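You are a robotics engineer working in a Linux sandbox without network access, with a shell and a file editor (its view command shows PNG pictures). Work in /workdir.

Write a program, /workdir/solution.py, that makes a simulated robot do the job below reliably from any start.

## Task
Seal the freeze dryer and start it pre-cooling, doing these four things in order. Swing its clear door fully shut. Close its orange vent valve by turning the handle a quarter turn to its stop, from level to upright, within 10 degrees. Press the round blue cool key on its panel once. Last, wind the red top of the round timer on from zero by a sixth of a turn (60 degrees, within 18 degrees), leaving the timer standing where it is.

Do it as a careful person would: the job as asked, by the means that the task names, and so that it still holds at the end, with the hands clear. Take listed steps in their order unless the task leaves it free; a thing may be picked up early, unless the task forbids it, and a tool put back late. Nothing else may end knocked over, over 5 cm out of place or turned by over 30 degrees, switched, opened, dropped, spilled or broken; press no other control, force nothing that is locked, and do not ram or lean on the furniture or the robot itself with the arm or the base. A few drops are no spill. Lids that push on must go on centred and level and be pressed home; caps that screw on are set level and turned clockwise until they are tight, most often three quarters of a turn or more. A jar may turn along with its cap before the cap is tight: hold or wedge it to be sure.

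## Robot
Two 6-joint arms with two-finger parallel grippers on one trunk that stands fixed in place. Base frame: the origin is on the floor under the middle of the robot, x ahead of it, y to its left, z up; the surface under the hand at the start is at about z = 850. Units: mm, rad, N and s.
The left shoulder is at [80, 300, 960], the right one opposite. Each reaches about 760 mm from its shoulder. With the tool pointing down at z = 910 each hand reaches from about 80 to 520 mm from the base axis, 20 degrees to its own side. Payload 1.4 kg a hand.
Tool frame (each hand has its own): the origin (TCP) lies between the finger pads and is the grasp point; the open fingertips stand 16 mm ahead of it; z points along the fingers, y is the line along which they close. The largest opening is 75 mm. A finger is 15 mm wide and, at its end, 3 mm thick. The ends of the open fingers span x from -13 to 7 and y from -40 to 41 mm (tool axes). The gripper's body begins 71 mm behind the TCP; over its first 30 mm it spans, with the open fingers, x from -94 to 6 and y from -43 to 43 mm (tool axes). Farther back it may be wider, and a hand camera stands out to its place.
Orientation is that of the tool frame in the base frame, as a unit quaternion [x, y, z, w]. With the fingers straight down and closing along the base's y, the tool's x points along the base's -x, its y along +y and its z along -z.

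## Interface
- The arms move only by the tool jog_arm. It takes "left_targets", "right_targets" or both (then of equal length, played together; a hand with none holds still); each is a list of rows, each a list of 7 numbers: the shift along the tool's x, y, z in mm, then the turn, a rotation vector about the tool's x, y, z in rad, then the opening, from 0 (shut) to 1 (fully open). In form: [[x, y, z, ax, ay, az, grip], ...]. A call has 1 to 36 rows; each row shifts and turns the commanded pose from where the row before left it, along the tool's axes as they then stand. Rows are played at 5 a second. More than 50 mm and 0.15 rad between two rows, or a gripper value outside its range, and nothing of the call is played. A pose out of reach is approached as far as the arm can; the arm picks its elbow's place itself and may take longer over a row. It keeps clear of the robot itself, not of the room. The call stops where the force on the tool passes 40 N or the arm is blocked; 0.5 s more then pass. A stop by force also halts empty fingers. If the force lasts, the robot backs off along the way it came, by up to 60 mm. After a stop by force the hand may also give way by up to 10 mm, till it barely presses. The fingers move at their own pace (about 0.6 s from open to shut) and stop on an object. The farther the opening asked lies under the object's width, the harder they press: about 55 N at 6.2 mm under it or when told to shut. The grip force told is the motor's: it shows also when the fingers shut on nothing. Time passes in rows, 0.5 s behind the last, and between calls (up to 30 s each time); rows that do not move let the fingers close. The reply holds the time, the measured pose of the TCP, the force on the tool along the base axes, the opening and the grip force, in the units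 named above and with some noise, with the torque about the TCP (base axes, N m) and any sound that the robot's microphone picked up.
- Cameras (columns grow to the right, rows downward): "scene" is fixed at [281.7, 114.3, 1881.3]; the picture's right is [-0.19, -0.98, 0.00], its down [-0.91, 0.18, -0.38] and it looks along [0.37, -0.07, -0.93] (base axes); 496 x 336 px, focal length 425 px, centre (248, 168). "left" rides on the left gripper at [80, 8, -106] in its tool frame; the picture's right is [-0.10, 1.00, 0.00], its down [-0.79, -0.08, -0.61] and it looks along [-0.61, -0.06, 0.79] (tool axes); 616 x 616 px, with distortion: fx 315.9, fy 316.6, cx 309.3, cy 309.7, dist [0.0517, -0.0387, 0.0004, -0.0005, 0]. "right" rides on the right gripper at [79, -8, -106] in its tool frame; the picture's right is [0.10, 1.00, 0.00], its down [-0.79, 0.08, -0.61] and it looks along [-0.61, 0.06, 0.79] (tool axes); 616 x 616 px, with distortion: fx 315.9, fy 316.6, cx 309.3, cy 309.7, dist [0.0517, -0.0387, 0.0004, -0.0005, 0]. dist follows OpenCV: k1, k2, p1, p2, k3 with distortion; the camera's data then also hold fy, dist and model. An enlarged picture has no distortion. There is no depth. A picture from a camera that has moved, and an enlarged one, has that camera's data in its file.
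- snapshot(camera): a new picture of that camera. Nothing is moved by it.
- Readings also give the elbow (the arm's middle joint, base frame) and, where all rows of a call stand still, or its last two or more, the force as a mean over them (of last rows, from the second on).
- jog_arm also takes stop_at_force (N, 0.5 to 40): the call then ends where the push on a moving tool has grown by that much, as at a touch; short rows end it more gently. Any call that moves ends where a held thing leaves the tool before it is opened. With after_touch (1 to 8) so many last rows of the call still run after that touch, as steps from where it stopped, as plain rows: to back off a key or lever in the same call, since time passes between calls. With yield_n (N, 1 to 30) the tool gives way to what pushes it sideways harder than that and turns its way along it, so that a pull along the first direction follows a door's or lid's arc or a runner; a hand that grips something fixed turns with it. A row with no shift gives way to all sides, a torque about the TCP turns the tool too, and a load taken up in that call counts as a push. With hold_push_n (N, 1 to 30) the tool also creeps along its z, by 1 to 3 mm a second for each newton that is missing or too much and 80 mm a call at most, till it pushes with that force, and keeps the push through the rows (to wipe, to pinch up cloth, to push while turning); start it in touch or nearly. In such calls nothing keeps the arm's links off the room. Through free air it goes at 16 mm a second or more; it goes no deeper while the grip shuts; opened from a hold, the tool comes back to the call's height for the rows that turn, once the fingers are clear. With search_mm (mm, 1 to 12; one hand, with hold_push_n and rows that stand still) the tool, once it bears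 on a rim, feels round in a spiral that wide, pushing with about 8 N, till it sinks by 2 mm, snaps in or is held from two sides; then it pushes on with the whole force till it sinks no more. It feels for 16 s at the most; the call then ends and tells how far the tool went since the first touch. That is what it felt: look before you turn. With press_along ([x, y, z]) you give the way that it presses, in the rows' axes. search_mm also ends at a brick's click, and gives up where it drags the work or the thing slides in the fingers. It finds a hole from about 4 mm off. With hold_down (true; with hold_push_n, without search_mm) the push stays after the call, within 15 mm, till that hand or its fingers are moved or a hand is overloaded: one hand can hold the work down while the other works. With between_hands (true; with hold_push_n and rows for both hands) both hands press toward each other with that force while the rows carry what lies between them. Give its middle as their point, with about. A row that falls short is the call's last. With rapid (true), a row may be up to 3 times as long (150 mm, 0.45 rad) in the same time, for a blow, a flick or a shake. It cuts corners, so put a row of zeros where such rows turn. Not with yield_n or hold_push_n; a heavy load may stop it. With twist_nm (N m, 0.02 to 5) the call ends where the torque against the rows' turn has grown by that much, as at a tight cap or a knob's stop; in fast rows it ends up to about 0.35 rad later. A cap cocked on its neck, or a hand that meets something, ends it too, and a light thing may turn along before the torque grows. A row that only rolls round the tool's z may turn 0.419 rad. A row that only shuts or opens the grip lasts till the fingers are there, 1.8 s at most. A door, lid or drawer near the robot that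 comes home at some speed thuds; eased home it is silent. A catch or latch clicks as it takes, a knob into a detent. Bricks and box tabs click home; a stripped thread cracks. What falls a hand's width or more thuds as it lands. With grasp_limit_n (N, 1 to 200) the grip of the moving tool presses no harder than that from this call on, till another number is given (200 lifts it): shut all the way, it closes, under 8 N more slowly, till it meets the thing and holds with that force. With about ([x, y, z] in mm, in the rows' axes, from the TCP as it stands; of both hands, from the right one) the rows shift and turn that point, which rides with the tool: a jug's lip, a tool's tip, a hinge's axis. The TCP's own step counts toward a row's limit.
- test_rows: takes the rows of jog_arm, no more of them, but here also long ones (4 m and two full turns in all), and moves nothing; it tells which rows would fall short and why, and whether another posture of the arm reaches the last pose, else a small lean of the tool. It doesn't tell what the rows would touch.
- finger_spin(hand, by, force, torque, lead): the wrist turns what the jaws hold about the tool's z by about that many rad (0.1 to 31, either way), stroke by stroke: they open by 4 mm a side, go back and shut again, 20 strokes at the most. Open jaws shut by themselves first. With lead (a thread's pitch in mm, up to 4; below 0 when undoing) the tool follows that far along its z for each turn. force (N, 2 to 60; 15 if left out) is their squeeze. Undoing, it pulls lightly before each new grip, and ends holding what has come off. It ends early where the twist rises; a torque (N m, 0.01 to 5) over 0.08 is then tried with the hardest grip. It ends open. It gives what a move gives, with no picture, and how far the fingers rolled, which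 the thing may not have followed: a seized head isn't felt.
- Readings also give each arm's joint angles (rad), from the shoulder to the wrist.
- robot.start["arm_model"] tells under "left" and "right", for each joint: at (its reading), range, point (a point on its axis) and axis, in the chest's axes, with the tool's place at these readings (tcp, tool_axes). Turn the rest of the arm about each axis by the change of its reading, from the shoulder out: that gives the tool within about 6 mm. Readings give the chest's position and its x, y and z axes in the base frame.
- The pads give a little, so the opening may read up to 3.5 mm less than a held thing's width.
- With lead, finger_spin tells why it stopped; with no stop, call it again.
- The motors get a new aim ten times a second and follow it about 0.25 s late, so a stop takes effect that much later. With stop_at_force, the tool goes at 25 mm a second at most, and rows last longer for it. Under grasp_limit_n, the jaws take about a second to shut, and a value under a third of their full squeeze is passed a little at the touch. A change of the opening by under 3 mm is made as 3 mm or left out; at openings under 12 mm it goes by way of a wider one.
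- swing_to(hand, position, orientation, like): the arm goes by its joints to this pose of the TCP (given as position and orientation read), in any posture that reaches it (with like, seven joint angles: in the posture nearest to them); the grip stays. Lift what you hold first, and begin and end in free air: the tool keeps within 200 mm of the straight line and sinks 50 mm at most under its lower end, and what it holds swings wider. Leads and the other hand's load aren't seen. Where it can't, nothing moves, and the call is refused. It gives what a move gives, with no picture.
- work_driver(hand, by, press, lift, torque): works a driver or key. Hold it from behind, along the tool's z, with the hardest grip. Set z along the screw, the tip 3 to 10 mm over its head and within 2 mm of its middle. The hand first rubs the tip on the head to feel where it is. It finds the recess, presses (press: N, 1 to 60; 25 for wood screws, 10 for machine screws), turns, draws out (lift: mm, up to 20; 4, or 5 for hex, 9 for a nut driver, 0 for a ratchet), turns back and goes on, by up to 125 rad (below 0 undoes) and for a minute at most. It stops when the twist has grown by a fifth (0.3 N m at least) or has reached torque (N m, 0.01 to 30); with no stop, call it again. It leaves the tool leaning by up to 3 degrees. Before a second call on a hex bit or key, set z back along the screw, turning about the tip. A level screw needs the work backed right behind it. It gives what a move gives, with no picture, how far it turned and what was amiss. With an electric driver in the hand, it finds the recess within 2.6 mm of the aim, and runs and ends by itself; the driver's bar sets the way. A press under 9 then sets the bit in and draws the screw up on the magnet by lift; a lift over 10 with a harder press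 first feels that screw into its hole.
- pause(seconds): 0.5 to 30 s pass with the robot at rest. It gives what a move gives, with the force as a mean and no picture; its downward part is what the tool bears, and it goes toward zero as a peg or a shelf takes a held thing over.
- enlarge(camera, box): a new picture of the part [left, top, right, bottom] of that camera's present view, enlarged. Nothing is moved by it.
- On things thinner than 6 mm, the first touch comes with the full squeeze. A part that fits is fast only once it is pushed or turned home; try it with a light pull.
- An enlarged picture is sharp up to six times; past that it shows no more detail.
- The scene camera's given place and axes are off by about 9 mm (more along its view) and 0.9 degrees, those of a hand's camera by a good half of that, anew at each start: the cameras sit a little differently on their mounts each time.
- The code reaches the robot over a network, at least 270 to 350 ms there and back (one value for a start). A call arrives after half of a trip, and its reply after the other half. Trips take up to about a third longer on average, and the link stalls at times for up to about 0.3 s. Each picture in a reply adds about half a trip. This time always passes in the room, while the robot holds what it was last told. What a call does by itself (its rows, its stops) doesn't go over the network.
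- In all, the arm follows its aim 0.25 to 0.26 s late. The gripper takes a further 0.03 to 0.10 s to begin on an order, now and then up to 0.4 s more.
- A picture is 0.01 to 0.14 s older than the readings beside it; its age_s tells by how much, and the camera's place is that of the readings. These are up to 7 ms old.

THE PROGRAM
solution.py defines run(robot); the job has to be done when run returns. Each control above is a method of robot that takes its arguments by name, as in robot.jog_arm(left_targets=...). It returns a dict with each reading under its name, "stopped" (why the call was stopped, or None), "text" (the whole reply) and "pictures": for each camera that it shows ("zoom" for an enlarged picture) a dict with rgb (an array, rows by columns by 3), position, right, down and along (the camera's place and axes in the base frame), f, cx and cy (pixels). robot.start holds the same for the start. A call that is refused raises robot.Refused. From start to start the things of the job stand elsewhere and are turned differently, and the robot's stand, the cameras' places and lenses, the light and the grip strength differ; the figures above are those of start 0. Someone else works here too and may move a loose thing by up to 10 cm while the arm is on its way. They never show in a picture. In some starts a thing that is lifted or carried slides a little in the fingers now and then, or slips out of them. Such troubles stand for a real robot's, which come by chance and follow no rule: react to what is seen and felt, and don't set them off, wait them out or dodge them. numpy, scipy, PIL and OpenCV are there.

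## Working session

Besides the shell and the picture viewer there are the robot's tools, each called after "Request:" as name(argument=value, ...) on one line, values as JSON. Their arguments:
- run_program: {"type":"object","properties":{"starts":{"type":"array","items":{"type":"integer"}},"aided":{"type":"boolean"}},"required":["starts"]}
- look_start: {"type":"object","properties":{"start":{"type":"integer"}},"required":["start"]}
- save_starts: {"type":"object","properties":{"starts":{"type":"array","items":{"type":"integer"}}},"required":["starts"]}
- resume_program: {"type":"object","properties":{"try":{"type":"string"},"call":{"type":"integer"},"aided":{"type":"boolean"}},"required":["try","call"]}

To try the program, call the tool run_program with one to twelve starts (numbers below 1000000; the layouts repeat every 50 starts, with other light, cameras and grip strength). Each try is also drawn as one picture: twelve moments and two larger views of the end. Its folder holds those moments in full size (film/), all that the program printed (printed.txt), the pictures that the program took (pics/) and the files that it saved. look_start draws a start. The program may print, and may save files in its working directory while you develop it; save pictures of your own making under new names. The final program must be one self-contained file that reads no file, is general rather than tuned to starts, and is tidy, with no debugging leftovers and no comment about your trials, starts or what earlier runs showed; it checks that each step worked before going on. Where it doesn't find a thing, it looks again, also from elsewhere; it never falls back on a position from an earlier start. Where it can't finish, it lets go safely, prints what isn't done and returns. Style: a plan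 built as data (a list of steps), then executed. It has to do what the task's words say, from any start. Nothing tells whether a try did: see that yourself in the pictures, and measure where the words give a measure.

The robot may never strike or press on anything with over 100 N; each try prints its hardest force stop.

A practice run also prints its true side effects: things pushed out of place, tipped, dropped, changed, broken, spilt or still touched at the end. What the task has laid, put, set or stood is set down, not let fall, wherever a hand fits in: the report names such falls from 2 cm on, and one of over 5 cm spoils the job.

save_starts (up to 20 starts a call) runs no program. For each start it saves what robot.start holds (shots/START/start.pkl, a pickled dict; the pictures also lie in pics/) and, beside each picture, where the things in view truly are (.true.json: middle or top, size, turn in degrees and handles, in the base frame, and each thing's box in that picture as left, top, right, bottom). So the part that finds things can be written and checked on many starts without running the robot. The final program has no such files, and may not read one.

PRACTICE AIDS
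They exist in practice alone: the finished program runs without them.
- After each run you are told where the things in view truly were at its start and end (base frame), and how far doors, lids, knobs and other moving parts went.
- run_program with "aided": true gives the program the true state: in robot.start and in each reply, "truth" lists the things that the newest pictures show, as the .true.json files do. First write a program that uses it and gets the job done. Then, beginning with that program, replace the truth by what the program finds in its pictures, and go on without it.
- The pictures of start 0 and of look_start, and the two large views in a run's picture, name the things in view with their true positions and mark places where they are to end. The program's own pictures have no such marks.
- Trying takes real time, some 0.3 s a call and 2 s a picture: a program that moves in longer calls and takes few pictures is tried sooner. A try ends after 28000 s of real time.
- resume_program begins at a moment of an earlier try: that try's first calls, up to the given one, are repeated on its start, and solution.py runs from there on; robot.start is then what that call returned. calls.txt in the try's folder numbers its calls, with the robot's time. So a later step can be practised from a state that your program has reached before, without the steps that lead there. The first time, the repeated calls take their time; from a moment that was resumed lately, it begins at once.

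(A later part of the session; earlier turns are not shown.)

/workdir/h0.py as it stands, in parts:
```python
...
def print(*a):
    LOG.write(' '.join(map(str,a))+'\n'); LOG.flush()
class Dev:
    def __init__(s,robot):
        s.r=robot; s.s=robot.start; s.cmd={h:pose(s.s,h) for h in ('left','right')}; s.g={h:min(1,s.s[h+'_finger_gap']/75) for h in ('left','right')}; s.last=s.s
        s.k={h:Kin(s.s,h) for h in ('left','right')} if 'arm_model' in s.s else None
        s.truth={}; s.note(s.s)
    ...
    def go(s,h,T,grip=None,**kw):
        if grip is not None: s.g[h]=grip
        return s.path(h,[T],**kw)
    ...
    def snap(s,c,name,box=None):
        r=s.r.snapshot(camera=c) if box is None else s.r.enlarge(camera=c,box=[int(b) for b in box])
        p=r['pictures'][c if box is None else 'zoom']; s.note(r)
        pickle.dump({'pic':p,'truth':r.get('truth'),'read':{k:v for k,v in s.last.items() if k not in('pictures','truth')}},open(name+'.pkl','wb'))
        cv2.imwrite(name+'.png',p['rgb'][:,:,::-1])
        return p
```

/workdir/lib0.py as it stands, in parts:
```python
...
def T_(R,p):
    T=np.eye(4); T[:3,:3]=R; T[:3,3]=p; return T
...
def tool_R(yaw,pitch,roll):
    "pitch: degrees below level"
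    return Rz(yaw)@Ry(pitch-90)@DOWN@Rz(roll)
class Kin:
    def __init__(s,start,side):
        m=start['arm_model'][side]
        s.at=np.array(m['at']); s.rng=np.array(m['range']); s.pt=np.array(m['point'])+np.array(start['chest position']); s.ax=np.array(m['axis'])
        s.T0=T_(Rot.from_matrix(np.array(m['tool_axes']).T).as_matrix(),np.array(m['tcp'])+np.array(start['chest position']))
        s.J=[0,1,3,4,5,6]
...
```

View /workdir/v/a.png

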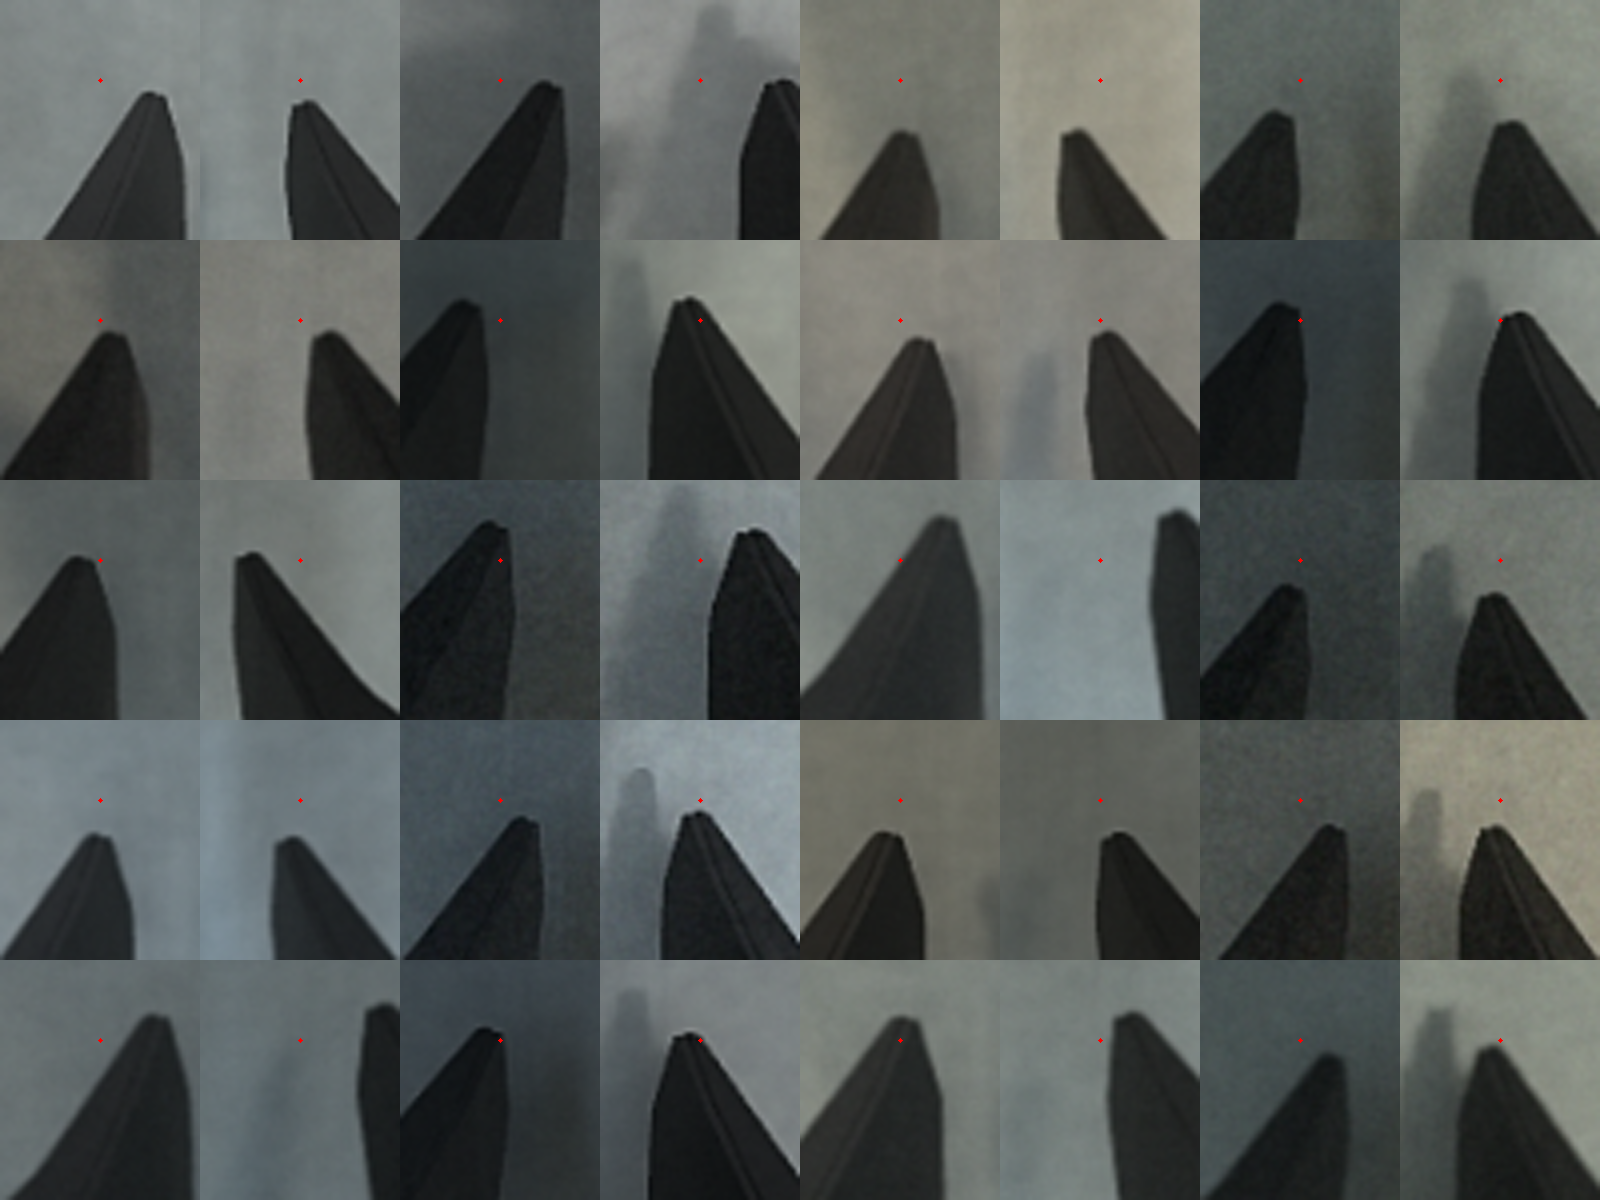

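```bash
cd /workdir; mkdir -p src; cat > src/a_geometry.py <<'E'
"""Seal the freeze dryer, start it pre-cooling and wind the timer.

Each arm is first calibrated against the dryer's panel with its own camera. All
planning is then done in true places, and turned into motor poses at the end.
Lengths are in mm; angles are in degrees unless a name says otherwise.
"""
from collections import namedtuple
from itertools import product

import cv2
import numpy as np
from scipy.ndimage import map_coordinates
from scipy.optimize import least_squares
from scipy.spatial.transform import Rotation

X, Y, Z = np.eye(3)


class Unfinished(Exception):
    """A step cannot be carried out."""


# ---------------------------------------------------------------- geometry

def unit(v):
    return v / np.linalg.norm(v, axis=-1, keepdims=True)


def spin(axis, rad):
    """Rotation matrix about a unit axis, or a stack of them for an array of angles."""
    k = np.array([[0, -axis[2], axis[1]], [axis[2], 0, -axis[0]], [-axis[1], axis[0], 0]])
    rad = np.asarray(rad, float)[..., None, None]
    return np.eye(3) + np.sin(rad) * k + (1 - np.cos(rad)) * (k @ k)


def turn(axis, degrees):
    return spin(axis, np.radians(degrees))


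def exp_rot(vector):
    return Rotation.from_rotvec(vector).as_matrix()


def log_rot(matrix):
    return Rotation.from_matrix(matrix).as_rotvec()


def frame(rotation=np.eye(3), position=(0, 0, 0)):
    """Homogeneous pose, or a stack of them."""
    shape = np.broadcast_shapes(np.shape(rotation)[:-2], np.shape(position)[:-1])
    pose = np.zeros(shape + (4, 4))
    pose[..., :3, :3], pose[..., :3, 3], pose[..., 3, 3] = rotation, position, 1
    return pose


def inverse(pose):
    return np.linalg.inv(pose)


def place(pose, points):
    """Points of a frame, in the frame that the pose is given in."""
    return np.asarray(points, float) @ pose[:3, :3].T + pose[:3, 3]


def shifted(pose, offset):
    return frame(position=offset) @ pose


def backed(pose, distance):
    """The pose drawn back along its own z."""
    return pose @ frame(position=-distance * Z)


def attitude(yaw, pitch, roll=0):
    """Tool axes: heading to the left, dip under level, and roll from camera-below."""
    return turn(Z, yaw) @ turn(Y, np.add(pitch, 90)) @ turn(Z, roll)


def angle_about(axis, a, b):
    """Angle in rad about an axis that takes direction a to direction b."""
    return np.arctan2(np.cross(a, b) @ axis, (a * b).sum(-1) - (a @ axis) * (b @ axis))


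def wrapped(degrees, period=360):
    return (degrees + period / 2) % period - period / 2


def between(a, b, step_mm, step_rad):
    """Poses along the straight way from a to b, without a."""
    shift, rotation = b[:3, 3] - a[:3, 3], log_rot(a[:3, :3].T @ b[:3, :3])
    count = int(max(1, np.ceil(np.linalg.norm(shift) / step_mm), np.ceil(np.linalg.norm(rotation) / step_rad)))
    share = np.arange(1, count + 1)[:, None] / count
    return frame(a[:3, :3] @ exp_rot(share * rotation), a[:3, 3] + share * shift)


class Kinematics:
    """One arm: a swivel, three parallel pitch joints, a wrist yaw and a roll."""

    JOINTS = [0, 1, 3, 4, 5, 6]

    def __init__(self, start, side):
        model = start["arm_model"][side]
        chest = frame(np.transpose(start["chest axes"]), start["chest position"])
        self.at = np.array(model["at"])[self.JOINTS]
        self.low, self.high = np.array(model["range"])[self.JOINTS].T
        self.points = place(chest, model["point"])[self.JOINTS]
        self.axes = unit(np.array(model["axis"])[self.JOINTS]) @ chest[:3, :3].T
        self.tool = chest @ frame(exp_rot(log_rot(np.transpose(model["tool_axes"]))), model["tcp"])
        along = (self.points[4] - self.points[5]) @ self.axes[5]
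        self.wrist = self.points[5] + along * self.axes[5]

    def links(self, q):
        """The motion of each link from the model's own posture."""
        motion, links = np.eye(4), []
        for j, (point, axis) in enumerate(zip(self.points, self.axes)):
            rotation = spin(axis, q[..., j] - self.at[j])
            motion = motion @ frame(rotation, point - rotation @ point)
            links.append(motion)
        return links

    def forward(self, q):
        return self.links(q)[-1] @ self.tool

    def solve(self, pose):
        """Joint angles, elbow up, for a pose or a stack of poses; NaN out of reach."""
        base, shoulder, elbow, pitch = self.points[:4]
        up, normal, _, _, yaw_axis, roll_axis = self.axes
        motion = pose @ inverse(self.tool)
        wrist = motion[..., :3, :3] @ self.wrist + motion[..., :3, 3]
        swivel = angle_about(up, self.wrist - base, wrist - base)
        undo = spin(up, -swivel)
        rest = undo @ motion[..., :3, :3]
        wrist = base + np.einsum("...ij,...j->...i", undo, wrist - base)
        pointing = rest @ roll_axis
        sense = np.sign(normal @ np.cross(yaw_axis, roll_axis))
        yaw = sense * (np.arcsin(np.clip(pointing @ normal, -1, 1)) - np.arcsin(roll_axis @ normal))
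        dip = angle_about(normal, spin(yaw_axis, yaw) @ roll_axis, pointing)
        unrolled = spin(normal, dip) @ spin(yaw_axis, yaw)
        roll = angle_about(roll_axis, yaw_axis, np.swapaxes(unrolled, -1, -2) @ rest @ yaw_axis)
        span = wrist - spin(normal, dip) @ (self.wrist - pitch) - shoulder
        upper, fore = elbow - shoulder, pitch - elbow
        with np.errstate(invalid="ignore"):
            bend = np.arccos(((span ** 2).sum(-1) - upper @ upper - fore @ fore)
                             / (2 * np.linalg.norm(upper) * np.linalg.norm(fore)))
        bend = bend - angle_about(normal, upper, fore)
        lift = angle_about(normal, upper + spin(normal, bend) @ fore, span)
        q = self.at + np.stack([swivel, lift, bend, dip - lift - bend, yaw, roll], -1)
        middle = (self.low + self.high) / 2
        return middle + wrapped(q - middle, 2 * np.pi)
E
cat > src/b_camera.py <<'E'


# ---------------------------------------------------------------- pictures

class Picture:
    """A picture with its lens and the camera's pose as read."""

    def __init__(self, data):
        self.rgb = np.ascontiguousarray(data["rgb"])
        self.focal = np.array([data["f"], data.get("fy", data["f"])])
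        self.centre = np.array([data["cx"], data["cy"]])
        self.dist = np.array(data.get("dist", np.zeros(5)), float)
        axes = np.transpose([data["right"], data["down"], data["along"]])
        self.read = frame(exp_rot(log_rot(axes)), data["position"])
        self.smooth = cv2.GaussianBlur(self.rgb.astype(np.float32), (0, 0), 0.7)
        self.light = np.log(self.smooth.mean(2) + 40)

    def project(self, points, pose):
        """Pixels of points, the camera standing at pose; far off for points out of view."""
        local = (np.asarray(points, float) - pose[:3, 3]) @ pose[:3, :3]
        x, y = np.moveaxis(local[..., :2] / np.maximum(local[..., 2:], 1e-3), -1, 0)
        k1, k2, p1, p2, k3 = self.dist
        r = np.minimum(x * x + y * y, 2.2)
        gain = 1 + r * (k1 + r * (k2 + r * k3))
        bent = [x * gain + 2 * p1 * x * y + p2 * (r + 2 * x * x), y * gain + p1 * (r + 2 * y * y) + 2 * p2 * x * y]
        return np.stack(bent, -1) * self.focal + self.centre

    def rays(self, pixels, pose):
        matrix = np.array([[self.focal[0], 0, self.centre[0]], [0, self.focal[1], self.centre[1]], [0, 0, 1]])
        flat = cv2.undistortPoints(np.asarray(pixels, float).reshape(-1, 1, 2), matrix, self.dist).reshape(-1, 2)
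        return unit(np.c_[flat, np.ones(len(flat))] @ pose[:3, :3].T)

    def on_plane(self, pixels, pose, axis, level):
        """Where the rays through pixels meet the plane on which one coordinate equals level."""
        rays = self.rays(pixels, pose)
        return pose[:3, 3] + rays * ((level - pose[axis, 3]) / rays[:, axis])[:, None]

    def colour(self, name):
        """How strongly each pixel shows a colour; about 0 for grey and 0.5 or more for the colour."""
        r, g, b = np.moveaxis(self.smooth, -1, 0)
        if name == "blue":
            return (b - r) / (b + 90)
        if name == "orange":
            return np.minimum(r - g, 4 * (g - b)) / (r + 30)
        return np.minimum(r - g, r - g - 2.5 * (g - b)) / (r + 30)


def sample(image, pixels):
    """An image's values at fractional pixels; NaN outside it."""
    return map_coordinates(image, [pixels[..., 1], pixels[..., 0]], order=1, cval=np.nan)


def blobs(mask, least):
    """Pixel lists of a mask's connected parts, largest first."""
    count, labels, stats, _ = cv2.connectedComponentsWithStats(mask.astype(np.uint8))
    order = sorted(range(1, count), key=lambda i: -stats[i, cv2.CC_STAT_AREA])
    return [np.argwhere(labels == i)[:, ::-1] for i in order[:6] if stats[i, cv2.CC_STAT_AREA] >= least]


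def seek_edges(image, pixels, normals, reach, least):
    """Along each normal, the steepest rise of the image within reach, and whether there is one."""
    steps = np.arange(-reach - 1, reach + 1.01, 0.5)
    values = sample(image, pixels[:, None] + normals[:, None] * steps[:, None])
    rise, steps = np.nan_to_num(values[:, 2:] - values[:, :-2]), steps[1:-1]
    best = np.clip(np.argmax(rise * (1 - 0.3 * (steps / reach) ** 2), 1), 1, len(steps) - 2)
    before, top, after = (rise[np.arange(len(best)), best + k] for k in (-1, 0, 1))
    offset = steps[best] + 0.5 * np.clip(0.5 * (before - after) / np.minimum(before - 2 * top + after, -1e-6), -1, 1)
    found = (top > least) & (top >= before) & (top >= after) & np.isfinite(values).all(1)
    return pixels + normals * offset[:, None], found
E
cat > an3.py <<'E'
exec(open('src/a_geometry.py').read()+open('src/b_camera.py').read())
import pickle,time
np.set_printoptions(precision=2,suppress=True,linewidth=200)
load=lambda f:pickle.load(open(f,'rb'))
s=load('shots/3/start.pkl')
for h in ('left','right'):
    k=Kinematics(s,h); rng=np.random.default_rng(0)
    q=rng.uniform([-1,-.5,.3,-1.5,.3,-2],[1,1.3,2.2,1.5,2.8,2],(2000,6)); t=time.time(); T=k.forward(q); q2=k.solve(T); print(h,np.nanpercentile(np.abs(q2-q).max(1),[50,90,99]),np.isnan(q2).any(1).sum(),time.time()-t)
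    print(np.nanpercentile(np.abs(k.forward(q2)-T)[:,:3,3].max(1),[50,99]))
print(attitude(0,90),attitude(0,0))
# fingertip outline, in the tool frame
def find_tip(pic,mount,side,reach=36):
    apex=np.array([6,side*39,16.]); 
    u0=pic.project(apex,mount)
    outline=pic.project([[-7,side*37.5,16],[5,side*37.6,16],[6,side*40.4,16],[6,side*46,-8]],mount)-u0
    pts=[];nrm=[]
    mid=outline[[0,3]].mean(0)
    for a,b,n in zip(outline[:-1],outline[1:],(8,5,10)):
        t=unit(b-a); nn=np.array([t[1],-t[0]]); nn*=np.sign(nn@((a+b)/2-mid))
        for f in (np.arange(n)+.5)/n: pts.append(a+(b-a)*f); nrm.append(nn)
    pts=np.array(pts);nrm=np.array(nrm)
    for r,st in ((reach,1),(1.5,.1)):
        g=np.stack(np.meshgrid(*[np.arange(-r,r+.01,st)]*2),-1).reshape(-1,1,2)+u0
        d=sample(pic.light,g+pts+1.2*nrm)-sample(pic.light,g+pts-1.2*nrm)
        sc=(np.sign(d)*np.sqrt(np.abs(d))).mean(1); u0=g[np.argmax(sc),0]
    return u0,sc.max(),pts+u0
tiles=[];res={'left':[],'right':[]}
for s in range(20):
    d=load(f'shots/{s}/start.pkl')
    for h in ('left','right'):
        pic=Picture(d['pictures'][h]); M=inverse(Kinematics(d,h).tool)@pic.read
        if s<3: print(M[:3,3],np.degrees(log_rot(M[:3,:3])))
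        o=[]
        for sg in (-1,1):
            u,sc,pts=find_tip(pic,M,sg); o+=[*pic.on_plane([u],M,2,16)[0][:2],sc]
            if s%2==0:
                x,y=u.round().astype(int); t=cv2.resize(pic.rgb[y-10:y+35,x-25:x+25],None,fx=4,fy=4,interpolation=cv2.INTER_CUBIC)
                for p in pts: cv2.circle(t,tuple(((p-[x-25,y-10]+.5)*4).astype(int)),1,(255,0,0),-1)
                tiles.append(t)
        res[h].append(o)
for h in res:
    r=np.array(res[h]); print(h,r.mean(0),r.std(0),r.min(0),(r[:,4]-r[:,1]).std(),(r[:,3]-r[:,0]).std())
cv2.imwrite('v/a.png',np.vstack([np.hstack(tiles[i:i+8]) for i in range(0,24,8)])[:,:,::-1])
E
python3 an3.py
```

```text
left [0.   0.   3.14] 6 0.006120204925537109
[0.02 0.05]
right [0.   0.   3.14] 6 0.005048274993896484
[0.01 0.05]
[[-1.  0.  0.]
 [ 0.  1.  0.]
 [-0.  0. -1.]] [[ 0.  0.  1.]
 [ 0.  1.  0.]
 [-1.  0.  0.]]
[  79.15    8.15 -105.39] [-28.36 -31.34  91.77]
[  79.73   -6.88 -105.79] [-30.49 -27.68  81.11]
[  79.49    8.35 -105.29] [-28.5  -31.37  91.73]
[  80.55   -7.82 -105.91] [-30.59 -27.72  81.07]
[  79.5     7.48 -105.53] [-28.4  -31.33  91.88]
[  78.8    -8.01 -106.09] [-30.51 -27.69  81.19]
left [  4.42 -38.39   0.59   4.28  39.49   0.64] [4.09 3.53 0.07 4.66 3.51 0.08] [ -3.58 -46.87   0.48  -6.49  33.37   0.54] 2.794306049858704 0.9706177381620722
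right [  4.65 -38.57   0.51   4.96  39.53   0.68] [3.33 3.2  0.07 3.28 3.02 0.07] [ -0.86 -43.29   0.38  -1.07  35.42   0.59] 3.1617004763109464 1.0747007559544726
```

View /workdir/v/a.png

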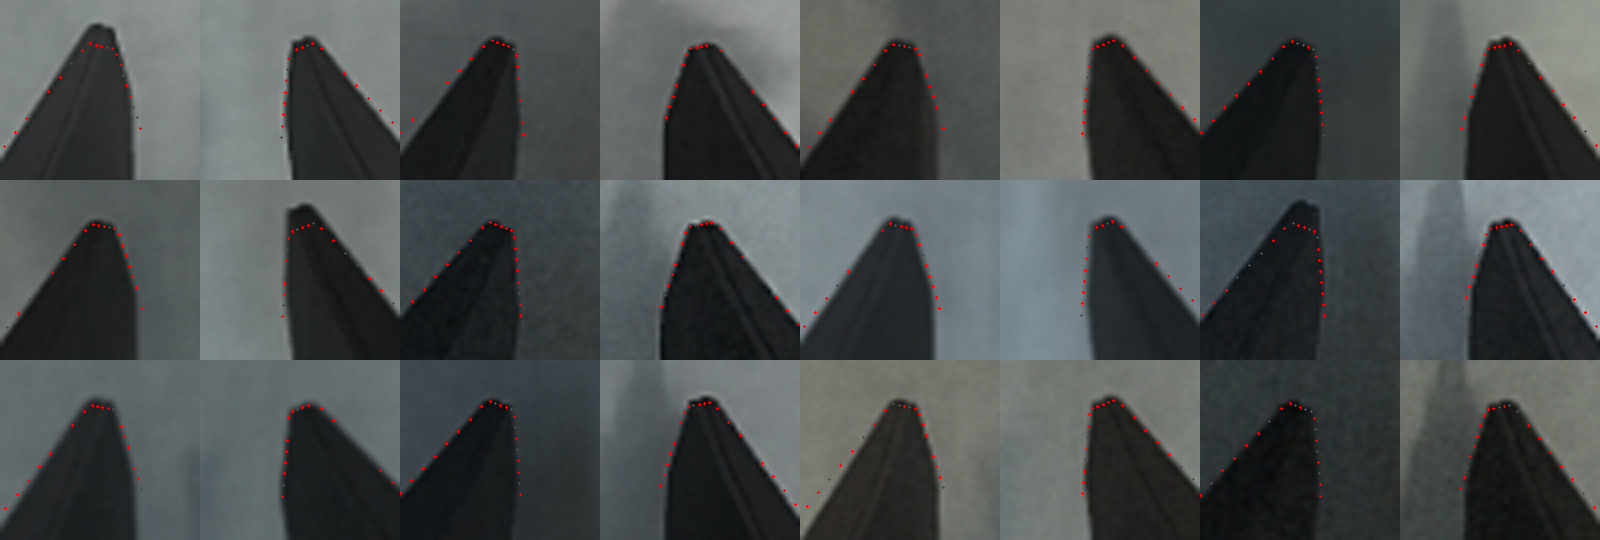

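```bash
cd /workdir; cat > src/c_hand_shape.py <<'E'


# ---------------------------------------------------------------- the hand's shape (tool frame)

FULL_GAP = 75.0
TIP_AHEAD = 16.0
TIP_CORNERS = np.array([[5.5, -38.5, TIP_AHEAD], [5.5, 39.5, TIP_AHEAD]])    # of the open fingers, camera side
FINGER_SECTIONS = np.array([[16, -7, 3], [-10, -31, 9], [-32, -51, 18], [-48, -82, 24], [-64, -95, 24]])
FINGER_EDGE = 6.5       # sections above: z, least x, thickness; this is the greatest x of all of them


def box_corners(low, high):
    return np.array(list(product(*zip(low, high))), float)


def finger_section(z, gap):
    """The corners of both fingers' sections at one z."""
    back, thick = (np.interp(-z, -FINGER_SECTIONS[:, 0], FINGER_SECTIONS[:, k]) for k in (1, 2))
    corners = box_corners((back, gap / 2), (FINGER_EDGE, gap / 2 + thick))
    return [np.c_[corners * (1, side), np.full(4, z)] for side in (-1, 1)]


def hand_mask(picture, mount, gap):
    """Pixels that the hand covers in its own camera's picture."""
    parts = [box_corners((-95, -48, -90), (7, 48, -60)), box_corners((-70, -30, -130), (-12, 30, -85))]
    for near, far in zip(FINGER_SECTIONS[:, 0], FINGER_SECTIONS[1:, 0]):
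        parts += [np.vstack(pair) for pair in zip(finger_section(near, gap), finger_section(far, gap))]
    mask = np.zeros(picture.light.shape, np.uint8)
    for part in parts:
        pixels = np.clip(picture.project(part, mount), -9000, 9000).astype(np.int32)
        cv2.fillConvexPoly(mask, cv2.convexHull(pixels), 1)
    return cv2.dilate(mask, np.ones((11, 11), np.uint8))


def find_fingertip(picture, mount, side):
    """Pixel of an open finger's foremost corner, or None."""
    corner = TIP_CORNERS[(side + 1) // 2]
    pixel = picture.project(corner, mount)
    outline = picture.project(corner + [[-12, -1.5 * side, 0], [0, -1.5 * side, 0], [0, 1.5 * side, 0],
                                        [0, 7 * side, -22]], mount) - pixel
    inside = outline[[0, 3]].mean(0)
    points, normals = [], []
    for a, b in zip(outline, outline[1:]):
        normal = unit((b - a)[::-1] * (1, -1))
        points += list(np.linspace(a, b, 8))
        normals += [normal * np.sign(normal @ (a - inside))] * 8
    tries = pixel + np.array(list(product(range(-40, 41), repeat=2)))[:, None] + points
    rise = np.nan_to_num(sample(picture.light, tries + 1.5 * np.array(normals))
                         - sample(picture.light, tries - 1.5 * np.array(normals)))
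    score = (np.sign(rise) * np.sqrt(np.abs(rise))).mean(1)
    if score.max() < 0.25:
        return None
    pixel = tries[np.argmax(score), 0] - points[0]
    grid = pixel + np.stack(np.meshgrid(np.arange(-8, 8, 0.25), np.arange(-10, 8, 0.25)), -1)
    patch = sample(picture.light, grid)
    dark = blobs(patch < (np.percentile(patch[-16:], 15) + np.median(patch[:24])) / 2, 100)
    if not dark:
        return None
    top = dark[0][dark[0][:, 1] <= dark[0][:, 1].min() + 6]
    return grid[0, 0] + 0.25 * np.array([top[:, 0].mean(), top[:, 1].min()])


def true_mount(picture, mount):
    """The camera's pose on the tool, corrected by where it sees the open fingertips; or None."""
    pixels = [find_fingertip(picture, mount, side) for side in (-1, 1)]
    if any(pixel is None for pixel in pixels):
        return None

    def moved(x):
        return mount @ frame(exp_rot(x[3:]), x[:3])

    def misfit(x):
        return np.r_[(picture.project(TIP_CORNERS, moved(x)) - pixels).ravel() / 0.5, x[:3] / (3, 3, 6), x[3:] / 0.01]

    fit = least_squares(misfit, np.zeros(6), x_scale=(1, 1, 1, 0.01, 0.01, 0.01))
    return moved(fit.x) if fit.cost < 18 else None
E
cat > dev.py <<'E'
import glob,pickle,time,json,sys,os
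for _f in sorted(glob.glob('/workdir/src/[a-y]_*.py')): exec(compile(open(_f).read(),_f,'exec'))
np.set_printoptions(precision=2,suppress=True,linewidth=200)
def load(f): return pickle.load(open(f,'rb'))
def loadpic(f):
    p=json.load(open(f[:-4]+'.json')); p['rgb']=cv2.imread(f)[:,:,::-1].copy(); return p
def tile(ims,cols,f='v/a.png',w=None):
    if w: ims=[cv2.resize(i,(w,int(i.shape[0]*w/i.shape[1])),interpolation=cv2.INTER_AREA) for i in ims]
    H=max(i.shape[0] for i in ims);W=max(i.shape[1] for i in ims); rows=(len(ims)+cols-1)//cols
    o=np.zeros((H*rows,W*cols,3),np.uint8)
    for k,i in enumerate(ims): o[k//cols*H:k//cols*H+i.shape[0],k%cols*W:k%cols*W+i.shape[1]]=i
    cv2.imwrite(f,o[:,:,::-1])
def dots(im,uv,col=(255,0,255),r=1,k=1):
    for u in np.reshape(uv,(-1,2)):
        if np.abs(u).max()<3000: cv2.circle(im,tuple(int(a) for a in ((u+.5)*k-.5).round()),r,col,-1)
E
cat > an3.py <<'E'
exec(open('dev.py').read())
res={'left':[],'right':[]}; tiles=[]
for s in range(20):
    d=load(f'shots/{s}/start.pkl')
    for h in ('left','right'):
        pic=Picture(d['pictures'][h]); M=inverse(Kinematics(d,h).tool)@pic.read
        us=[find_fingertip(pic,M,sg) for sg in (-1,1)]
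        M2=true_mount(pic,M)
        if M2 is None: print('none',s,h,us); continue
        res[h].append([*pic.on_plane(us,M,2,16)[:,:2].ravel(),*(inverse(M)@M2)[:3,3]])
        for u in us:
            x,y=u.round().astype(int); t=cv2.resize(pic.rgb[y-8:y+10,x-10:x+10],None,fx=4,fy=4,interpolation=cv2.INTER_CUBIC); dots(t,u-[x-10,y-8],k=4); tiles.append(t)
        if s==0:
            im=pic.rgb.copy(); im[hand_mask(pic,M2,75)>0,0]+=60; last=im
for h in res:
    r=np.array(res[h]); print(h,r.mean(0),r.std(0))
tile(tiles,10); a=cv2.imread('v/a.png')[:,:,::-1]; tile([a,last],2)
E
python3 an3.py
```

```text
left [  4.93 -38.64   5.07  40.01  -0.19  -0.39   0.62] [3.83 3.66 3.96 3.66 2.55 2.47 6.44]
right [  5.38 -39.2    5.24  39.85   0.16  -0.24   1.51] [3.2  3.39 3.17 3.06 2.15 2.19 6.18]
```

View /workdir/v/a.png

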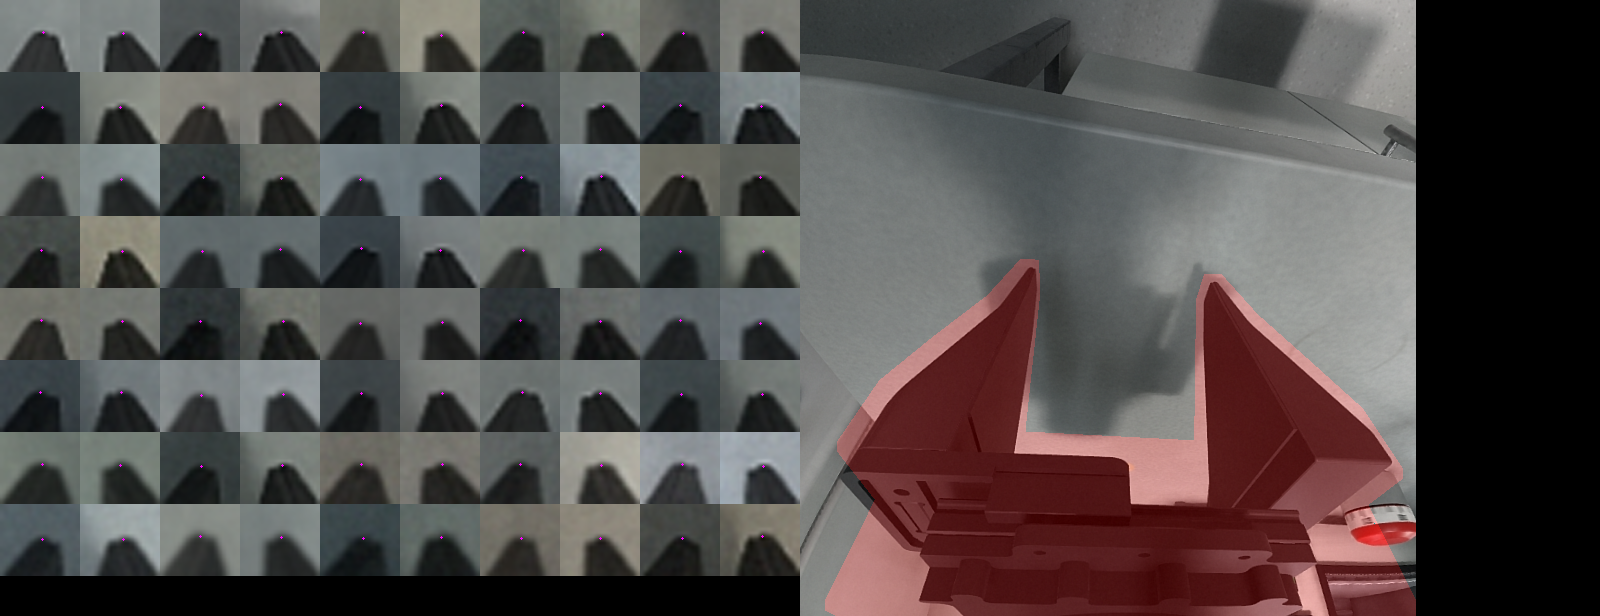

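```bash
cd /workdir; sed -i 's/\[\[5.5, -38.5, TIP_AHEAD\], \[5.5, 39.5, TIP_AHEAD\]\]/[[5.3, -38.7, TIP_AHEAD], [5.3, 39.7, TIP_AHEAD]]/; s/box_corners((-95, -48, -90), (7, 48, -60))/box_corners((-95, -48, -85), (7, 48, -65))/' src/c_hand_shape.py
cat > src/d_dryer.py <<'E'


# ---------------------------------------------------------------- the dryer
# Its frame: origin on the cabinet's face behind the cool key, x inward, y to the left, z up.

TABLE = -212.0
TABLE_HEIGHT = 850.0
KEY = np.array([-8.0, 0, 0])                 # middle of the cool key's face
VALVE = np.array([-27.0, -68, -134])         # middle of the valve's bar
HINGE = np.array([-14.0, 314, -32])

Outline = namedtuple("Outline", "points normals fine")


def face_outline():
    """Points on the edges of the dryer's face, their normals toward the lighter side, and which are fine detail."""
    points, normals, fine = [], [], []

    def rectangle(x, right, left, bottom, top, detail, step):
        corners = np.array([[x, right, bottom], [x, left, bottom], [x, left, top], [x, right, top]])
        for a, b, normal in zip(corners, np.roll(corners, -1, 0), (-Z, Y, Z, -Y)):
            for point in np.linspace(a, b, int(np.linalg.norm(b - a) / step) + 2)[1:-1]:
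                points.append(point), normals.append(normal), fine.append(detail)

    rectangle(*RECTS[0], False, 6)      # panel
    rectangle(*RECTS[1], True, 7)          # displays
    rectangle(*RECTS[2], True, 7)
    rectangle(*RECTS[3], False, 6)      # the power switch's bezel
    rectangle(*RECTS[4], False, 14)     # the door's gasket
    for y, angle in product((0, -62), range(0, 360, 24)):          # keys
        outward = turn(X, angle) @ Y
        points.append(KEY + y * Y + 11 * outward), normals.append(-outward), fine.append(False)
    return Outline(np.array(points), np.array(normals), np.array(fine))


RECTS = np.array([[-2, -105.9, 38.1, -101.7, 113.1], [-2, -93.3, 27.1, 28.4, 50.1], [-2, -93.3, 27.1, 55.6, 77.4], [-2.1, -1.4, 27, -164.6, -120.7], [-2, 61.2, 300, -150, 88]])
FACE = face_outline()
Sighting = namedtuple("Sighting", "camera weight hits share")


def nudged(pose, x):
    """The pose shifted by x[:3] and turned in place by x[3:] / 200 rad."""
    return frame(exp_rot(x[3:] / 200) @ pose[:3, :3], pose[:3, 3] + x[:3])


def pose_gap(a, b):
    """The x for which nudged(b, x) is a."""
    return np.concatenate([a[..., :3, 3] - b[..., :3, 3],
                           200 * log_rot(a[..., :3, :3] @ np.swapaxes(b[..., :3, :3], -1, -2))], -1)


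def image_normals(picture, pose, points, normals, tangents):
    """Pixels of edge points and the edges' normals in the picture."""
    pixels = picture.project(points, pose)
    across = unit((picture.project(points + tangents, pose) - pixels)[:, ::-1] * (1, -1) + 1e-9)
    side = np.sign(((picture.project(points + normals, pose) - pixels) * across).sum(1))
    return pixels, across * side[:, None]


def fit_face(picture, hidden, guess, reaches):
    """The camera's pose in the dryer's frame, from a guess, by laying the outline on the picture's edges."""
    pose = guess
    for reach in reaches:
        pixels, normals = image_normals(picture, pose, FACE.points, FACE.normals, np.cross(FACE.normals, X))
        shown = (sample(hidden.astype(np.float32), pixels) == 0) & (~FACE.fine | (reach <= 4))
        edges, found = seek_edges(picture.light, pixels, normals, reach, 0.07)
        use = shown & found
        if use.sum() < 30:
            return None

        def misfit(x):
            miss = ((picture.project(FACE.points[use], nudged(pose, x)) - edges[use]) * normals[use]).sum(1)
            return np.r_[miss, pose_gap(nudged(pose, x), guess) * reach / 150]

        fit = least_squares(misfit, np.zeros(6), loss="cauchy", f_scale=reach / 5, max_nfev=12)
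        pose = nudged(pose, fit.x)
    hits = int((np.abs(fit.fun[:-6]) < 0.7).sum())
    spread = np.linalg.inv(fit.jac.T @ fit.jac) * 1.0 + np.diag([0.8, 0.8, 0.8, 0.5, 0.5, 0.5]) ** 2
    return Sighting(pose, np.linalg.cholesky(np.linalg.inv(spread)).T, hits, hits / shown.sum())


def face_guesses(picture, guess):
    """Camera poses that lay the cool key on a blue spot, and the valve on an orange one."""
    blues = [blob.mean(0) for blob in blobs(picture.colour("blue") > 0.33, 8)]
    oranges = [blob.mean(0) for blob in blobs(picture.colour("orange") > 0.45, 20)]
    pairs = [([KEY, VALVE], pair) for pair in product(blues, oranges)] + [([KEY], [blue]) for blue in blues]
    guesses = []
    for points, pixels in pairs:
        def misfit(x):
            return np.r_[(picture.project(points, nudged(guess, x)) - pixels).ravel(), x[:3] / 60, x[3:] / 15]

        fit = least_squares(misfit, np.zeros(6), max_nfev=20)
        guesses.append((fit.cost - 3 * len(points), nudged(guess, fit.x)))
    return [pose for cost, pose in sorted(guesses, key=lambda item: item[0])[:4] if cost < 30]


def sight_dryer(picture, hidden, guess, sure):
    """The best fit of the dryer's face, or None; sure says that the guess is already close."""
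    def good(sighting):
        return sighting is not None and sighting.hits >= 70 and sighting.share >= 0.5

    if sure:
        sighting = fit_face(picture, hidden, guess, (10, 6, 4, 2.5, 2))
        if good(sighting):
            return sighting
    fits = [fit_face(picture, hidden, pose, (20, 14, 9, 6, 4, 2.5, 2)) for pose in face_guesses(picture, guess)]
    return max(filter(good, fits), key=lambda sighting: sighting.hits, default=None)
E
cat > ba2.py <<'E'
exec(open('dev.py').read())
views=[]
for run,s,x in (('005_start0',0,800),('006_start0',0,800),('006_start3',3,750)):
    st=load(f'shots/{s}/start.pkl'); k=Kinematics(st,'right'); p0=Picture(st['pictures']['right']); M0=inverse(k.tool)@p0.read; M=true_mount(p0,M0)
    D=frame(position=[x,-32,1062])
    for f in sorted(glob.glob(f'runs/{run}/*.pkl')):
        if 't1' in f or 'from' in f or 'again' in f or 'wait' in f: continue
        pic=Picture(load(f)['pic']); hid=hand_mask(pic,M,75); t=time.time()
        sg=sight_dryer(pic,hid,inverse(D)@pic.read,False)
        if sg is None: print(f,'none'); continue
        W=D@sg.camera; e=pose_gap(W@inverse(M),pic.read@inverse(M0))
        print(f[-12:-4].rjust(10),e[:3].round(1),np.degrees(e[3:]/200).round(1),sg.hits,round(sg.share,2),round(time.time()-t,2))
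        views.append([pic,hid,sg.camera,f])
pickle.dump([(v[2],v[3]) for v in views],open('ba2.pkl','wb'))
ims=[]
for v in views[:9:2]+views[-3:]:
    im=v[0].rgb.copy(); dots(im,v[0].project(FACE.points,v[2])); ims.append(im)
tile(ims,4,w=460)
E
python3 ba2.py
```

```text
  tart0/d1 [-11.6   5.2  19.8] [-1.6 -8.9  0.6] 236 0.78 0.17
  tart0/d2 [-19.7  10.   19.3] [-0.3 -6.6  0.4] 233 0.78 0.13
  tart0/d3 [-16.2  12.1  23.6] [-1.6 -7.3 -0.1] 258 0.89 0.13
  tart0/p1 [-17.5   8.7  34.8] [-0.2 -8.3  0.3] 214 0.8 0.09
  art0/p1z [-18.3   5.6  19.8] [-1.  -6.6  1.1] 202 0.82 0.14
  tart0/p2 [-30.6   1.6 -34.4] [-3.4 -1.5  0.9] 236 0.85 0.16
  art0/p2z [-26.    2.5 -24.5] [-3.3 -1.7  0.9] 96 0.74 0.11
  tart0/p3 [-14.5   0.5  26.3] [-1.2 -9.4  1.4] 228 0.91 0.15
runs/005_start0/p3z.pkl none
  00_first [-17.    6.9  25.4] [-1.8 -7.2 -0.5] 251 0.84 0.15
  0/s03_up [-18.3   7.8  24.3] [-1.7 -7.4 -0.7] 255 0.83 0.16
  s05_down [-17.5   7.6  26.1] [-1.8 -7.2 -0.5] 228 0.8 0.12
  /s07_fwd [-16.2   4.8  24.1] [-1.6 -7.5  0.8] 263 0.88 0.14
  s09_back [-17.8   9.3  25.6] [-1.6 -7.2 -0.6] 253 0.87 0.12
  s11_left [-17.4   9.3  24.9] [-1.4 -7.1 -0.7] 224 0.84 0.12
  13_right [-17.3   6.8  26. ] [-2.3 -7.2 -0.2] 243 0.83 0.13
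  0/s15_pu [-18.7  -2.   26.6] [-1.5 -7.4  0.5] 259 0.85 0.17
  0/s17_pd [-13.1  10.6  20.9] [-1.7 -7.3  0.4] 241 0.87 0.11
  0/s19_yl [-13.1   3.3  22.5] [-1.5 -8.4  1. ] 216 0.82 0.15
  0/s21_yr [-16.6   1.7  22.4] [-1.2 -6.6  1.2] 211 0.89 0.16
  3_roll45 [-21.   -0.7  25.1] [-1.8 -8.1  0.5] 238 0.9 0.14
  4_roll90 [-27.7   4.5  27.6] [-2.1 -7.8 -1.2] 241 0.9 0.15
  _roll-45 [-22.1  -0.6  28.4] [-1.2 -6.8  0. ] 254 0.84 0.15
  _roll-90 [-28.2   0.9  31.6] [-1.2 -6.1 -1.1] 254 0.84 0.15
  00_first [-4.5  0.3  2.1] [-0.9 -0.8 -1. ] 240 0.89 0.14
  3/s03_up [-6.   0.6  1.4] [-0.9 -1.  -1.2] 234 0.84 0.24
  s05_down [-5.6  2.8  4.4] [-1.1  0.  -1.9] 191 0.77 0.14
  /s07_fwd [-4.6  3.1  1.2] [-0.9 -0.8 -0.5] 202 0.89 0.07
  s09_back [-6.9  4.4  3.1] [-1.2 -0.6 -2.1] 248 0.84 0.12
  s11_left [-6.1  5.1  2.7] [-1.3 -0.5 -2.1] 208 0.81 0.12
runs/006_start3/s13_right.pkl none
  3/s15_pu [-3.  -0.9  1.8] [-0.6 -0.6 -0.5] 231 0.85 0.16
  3/s17_pd [-6.9  5.5  3. ] [-1.5 -0.6 -1.6] 201 0.87 0.06
  3/s19_yl [-3.6  2.7  1.1] [-0.9 -0.7 -0.8] 221 0.86 0.12
  3/s21_yr [-4.9 -0.4  2.4] [-1.  -1.  -0.3] 173 0.89 0.12
  3_roll45 [-4.4  1.1  2.1] [-0.8 -0.2 -0.6] 197 0.86 0.12
  4_roll90 [-5.1  2.7  2.1] [-0.6 -0.3 -1.2] 230 0.9 0.12
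  _roll-45 [-4.4  0.   1.4] [-0.6 -0.5 -0.8] 208 0.79 0.14
  _roll-90 [-7.2  1.5  2.2] [-0.6 -0.5 -1.5] 229 0.81 0.15
```

View /workdir/v/a.png

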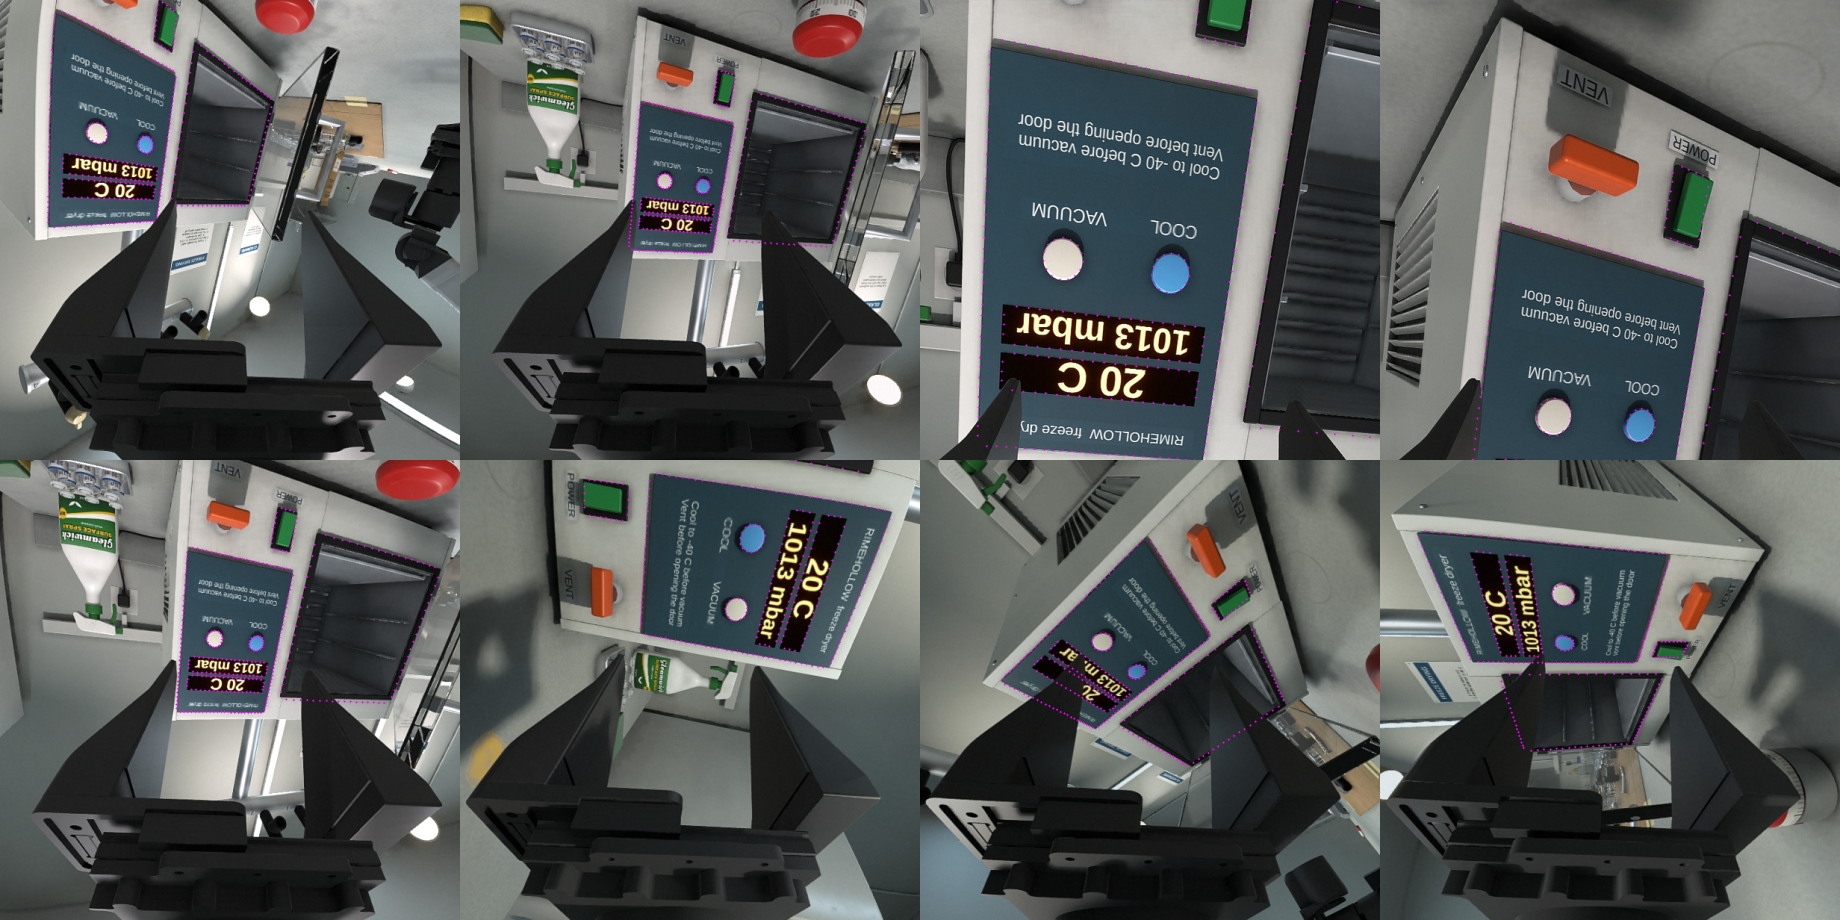

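```bash
cd /workdir; python3 - <<'E'
exec(open('dev.py').read())
st=load('shots/0/start.pkl'); k=Kinematics(st,'right'); p0=Picture(st['pictures']['right']); M0=inverse(k.tool)@p0.read
for n in ('p1','p1z','p2','p2z','p3','p3z','t1','d1'):
    o=load(f'runs/005_start0/{n}.pkl'); pic=Picture(o['pic']); T=pic.read@inverse(M0)
    print(n,T[:3,3],k.solve(T).round(3),o['read']['right_position'],o['read']['right_joint angles'],o['pic']['age_s'])
E
cat runs/005_start0/calls.txt | cut -c1-150 | head -12; ls runs/005_start0/pics | grep png
```

```text
p1 [ 636.05  -72.33 1102.64] [0.44 0.92 0.31 0.89 1.87 0.18] [636.7, -72.1, 1102.7] [0.443, 0.932, 0.0, 0.272, 0.908, 1.873, 0.183] 0.133
p1z [ 635.88  -72.43 1099.91] [0.44 0.92 0.31 0.89 1.87 0.18] [636.7, -72.1, 1102.7] [0.443, 0.932, 0.0, 0.272, 0.908, 1.873, 0.183] 0.125
p2 [ 659.28 -150.69 1086.84] [ 0.2   0.71  0.77  0.6   1.37 -0.12] [662.2, -149.2, 1079.4] [0.201, 0.738, 0.0, 0.744, 0.616, 1.372, -0.12] 0.123
p2z [ 659.16 -150.17 1076.42] [ 0.2   0.73  0.76  0.62  1.37 -0.12] [662.2, -149.2, 1079.4] [0.201, 0.738, 0.0, 0.744, 0.616, 1.372, -0.12] 0.141
p3 [ 668.91 -144.85  993.79] [ 0.22  0.99  0.49  0.82  1.41 -0.15] [670.0, -145.1, 990.8] [0.218, 1.004, 0.0, 0.475, 0.831, 1.414, -0.15] 0.128
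p3z [ 667.79 -145.13  987.48] [ 0.22  1.    0.48  0.84  1.41 -0.15] [670.0, -145.1, 990.8] [0.218, 1.004, 0.0, 0.475, 0.831, 1.414, -0.15] 0.126
t1 [605.78 -73.75 937.  ] [ 0.3   0.78  1.09  0.51  1.16 -0.38] [609.5, -72.6, 943.3] [0.305, 0.777, 0.0, 1.079, 0.503, 1.159, -0.38] 0.128
d1 [ 562.41 -132.77 1071.33] [ 0.16  0.35  1.41  0.39  0.94 -0.36] [562.4, -132.5, 1071.2] [0.159, 0.346, 0.0, 1.408, 0.384, 0.941, -0.361] 0.121
1 1.6 s jog_arm
2 6.0 s jog_arm
3 6.3 s snapshot
4 6.9 s enlarge
5 9.3 s jog_arm
6 9.7 s snapshot
7 10.2 s enlarge
8 13.2 s jog_arm
9 13.5 s snapshot
10 14.0 s enlarge
11 16.7 s jog_arm
12 17.1 s snapshot
000_left.png
000_right.png
000_scene.png
004_right.png
005_zoom.png
007_right.png
008_zoom.png
011_right.png
012_zoom.png
014_right.png
015_zoom.png
018_right.png
020_right.png
023_right.png
```

```bash
cd /workdir; cat > e4.py <<'E'
def run(robot):
    d=Dev(robot); print(robot.start.keys())
    for i in range(8): d.snap('right','s%02d'%i)
    d.last=robot.pause(seconds=3); d.snap('right','s08'); d.snap('scene','scene')
    d.go('right',T_(tool_R(25,30,0),[630,-160,1080])); d.snap('right','s09')
    d.last=robot.pause(seconds=1); d.snap('right','s10')
    d.go('right',T_(tool_R(25,30,0),[660,-150,1080])); d.snap('right','s11')
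    d.last=robot.pause(seconds=1); d.snap('right','s12')
E
cat lib0.py h0.py e4.py > solution.py
```

```text
(no output)
```

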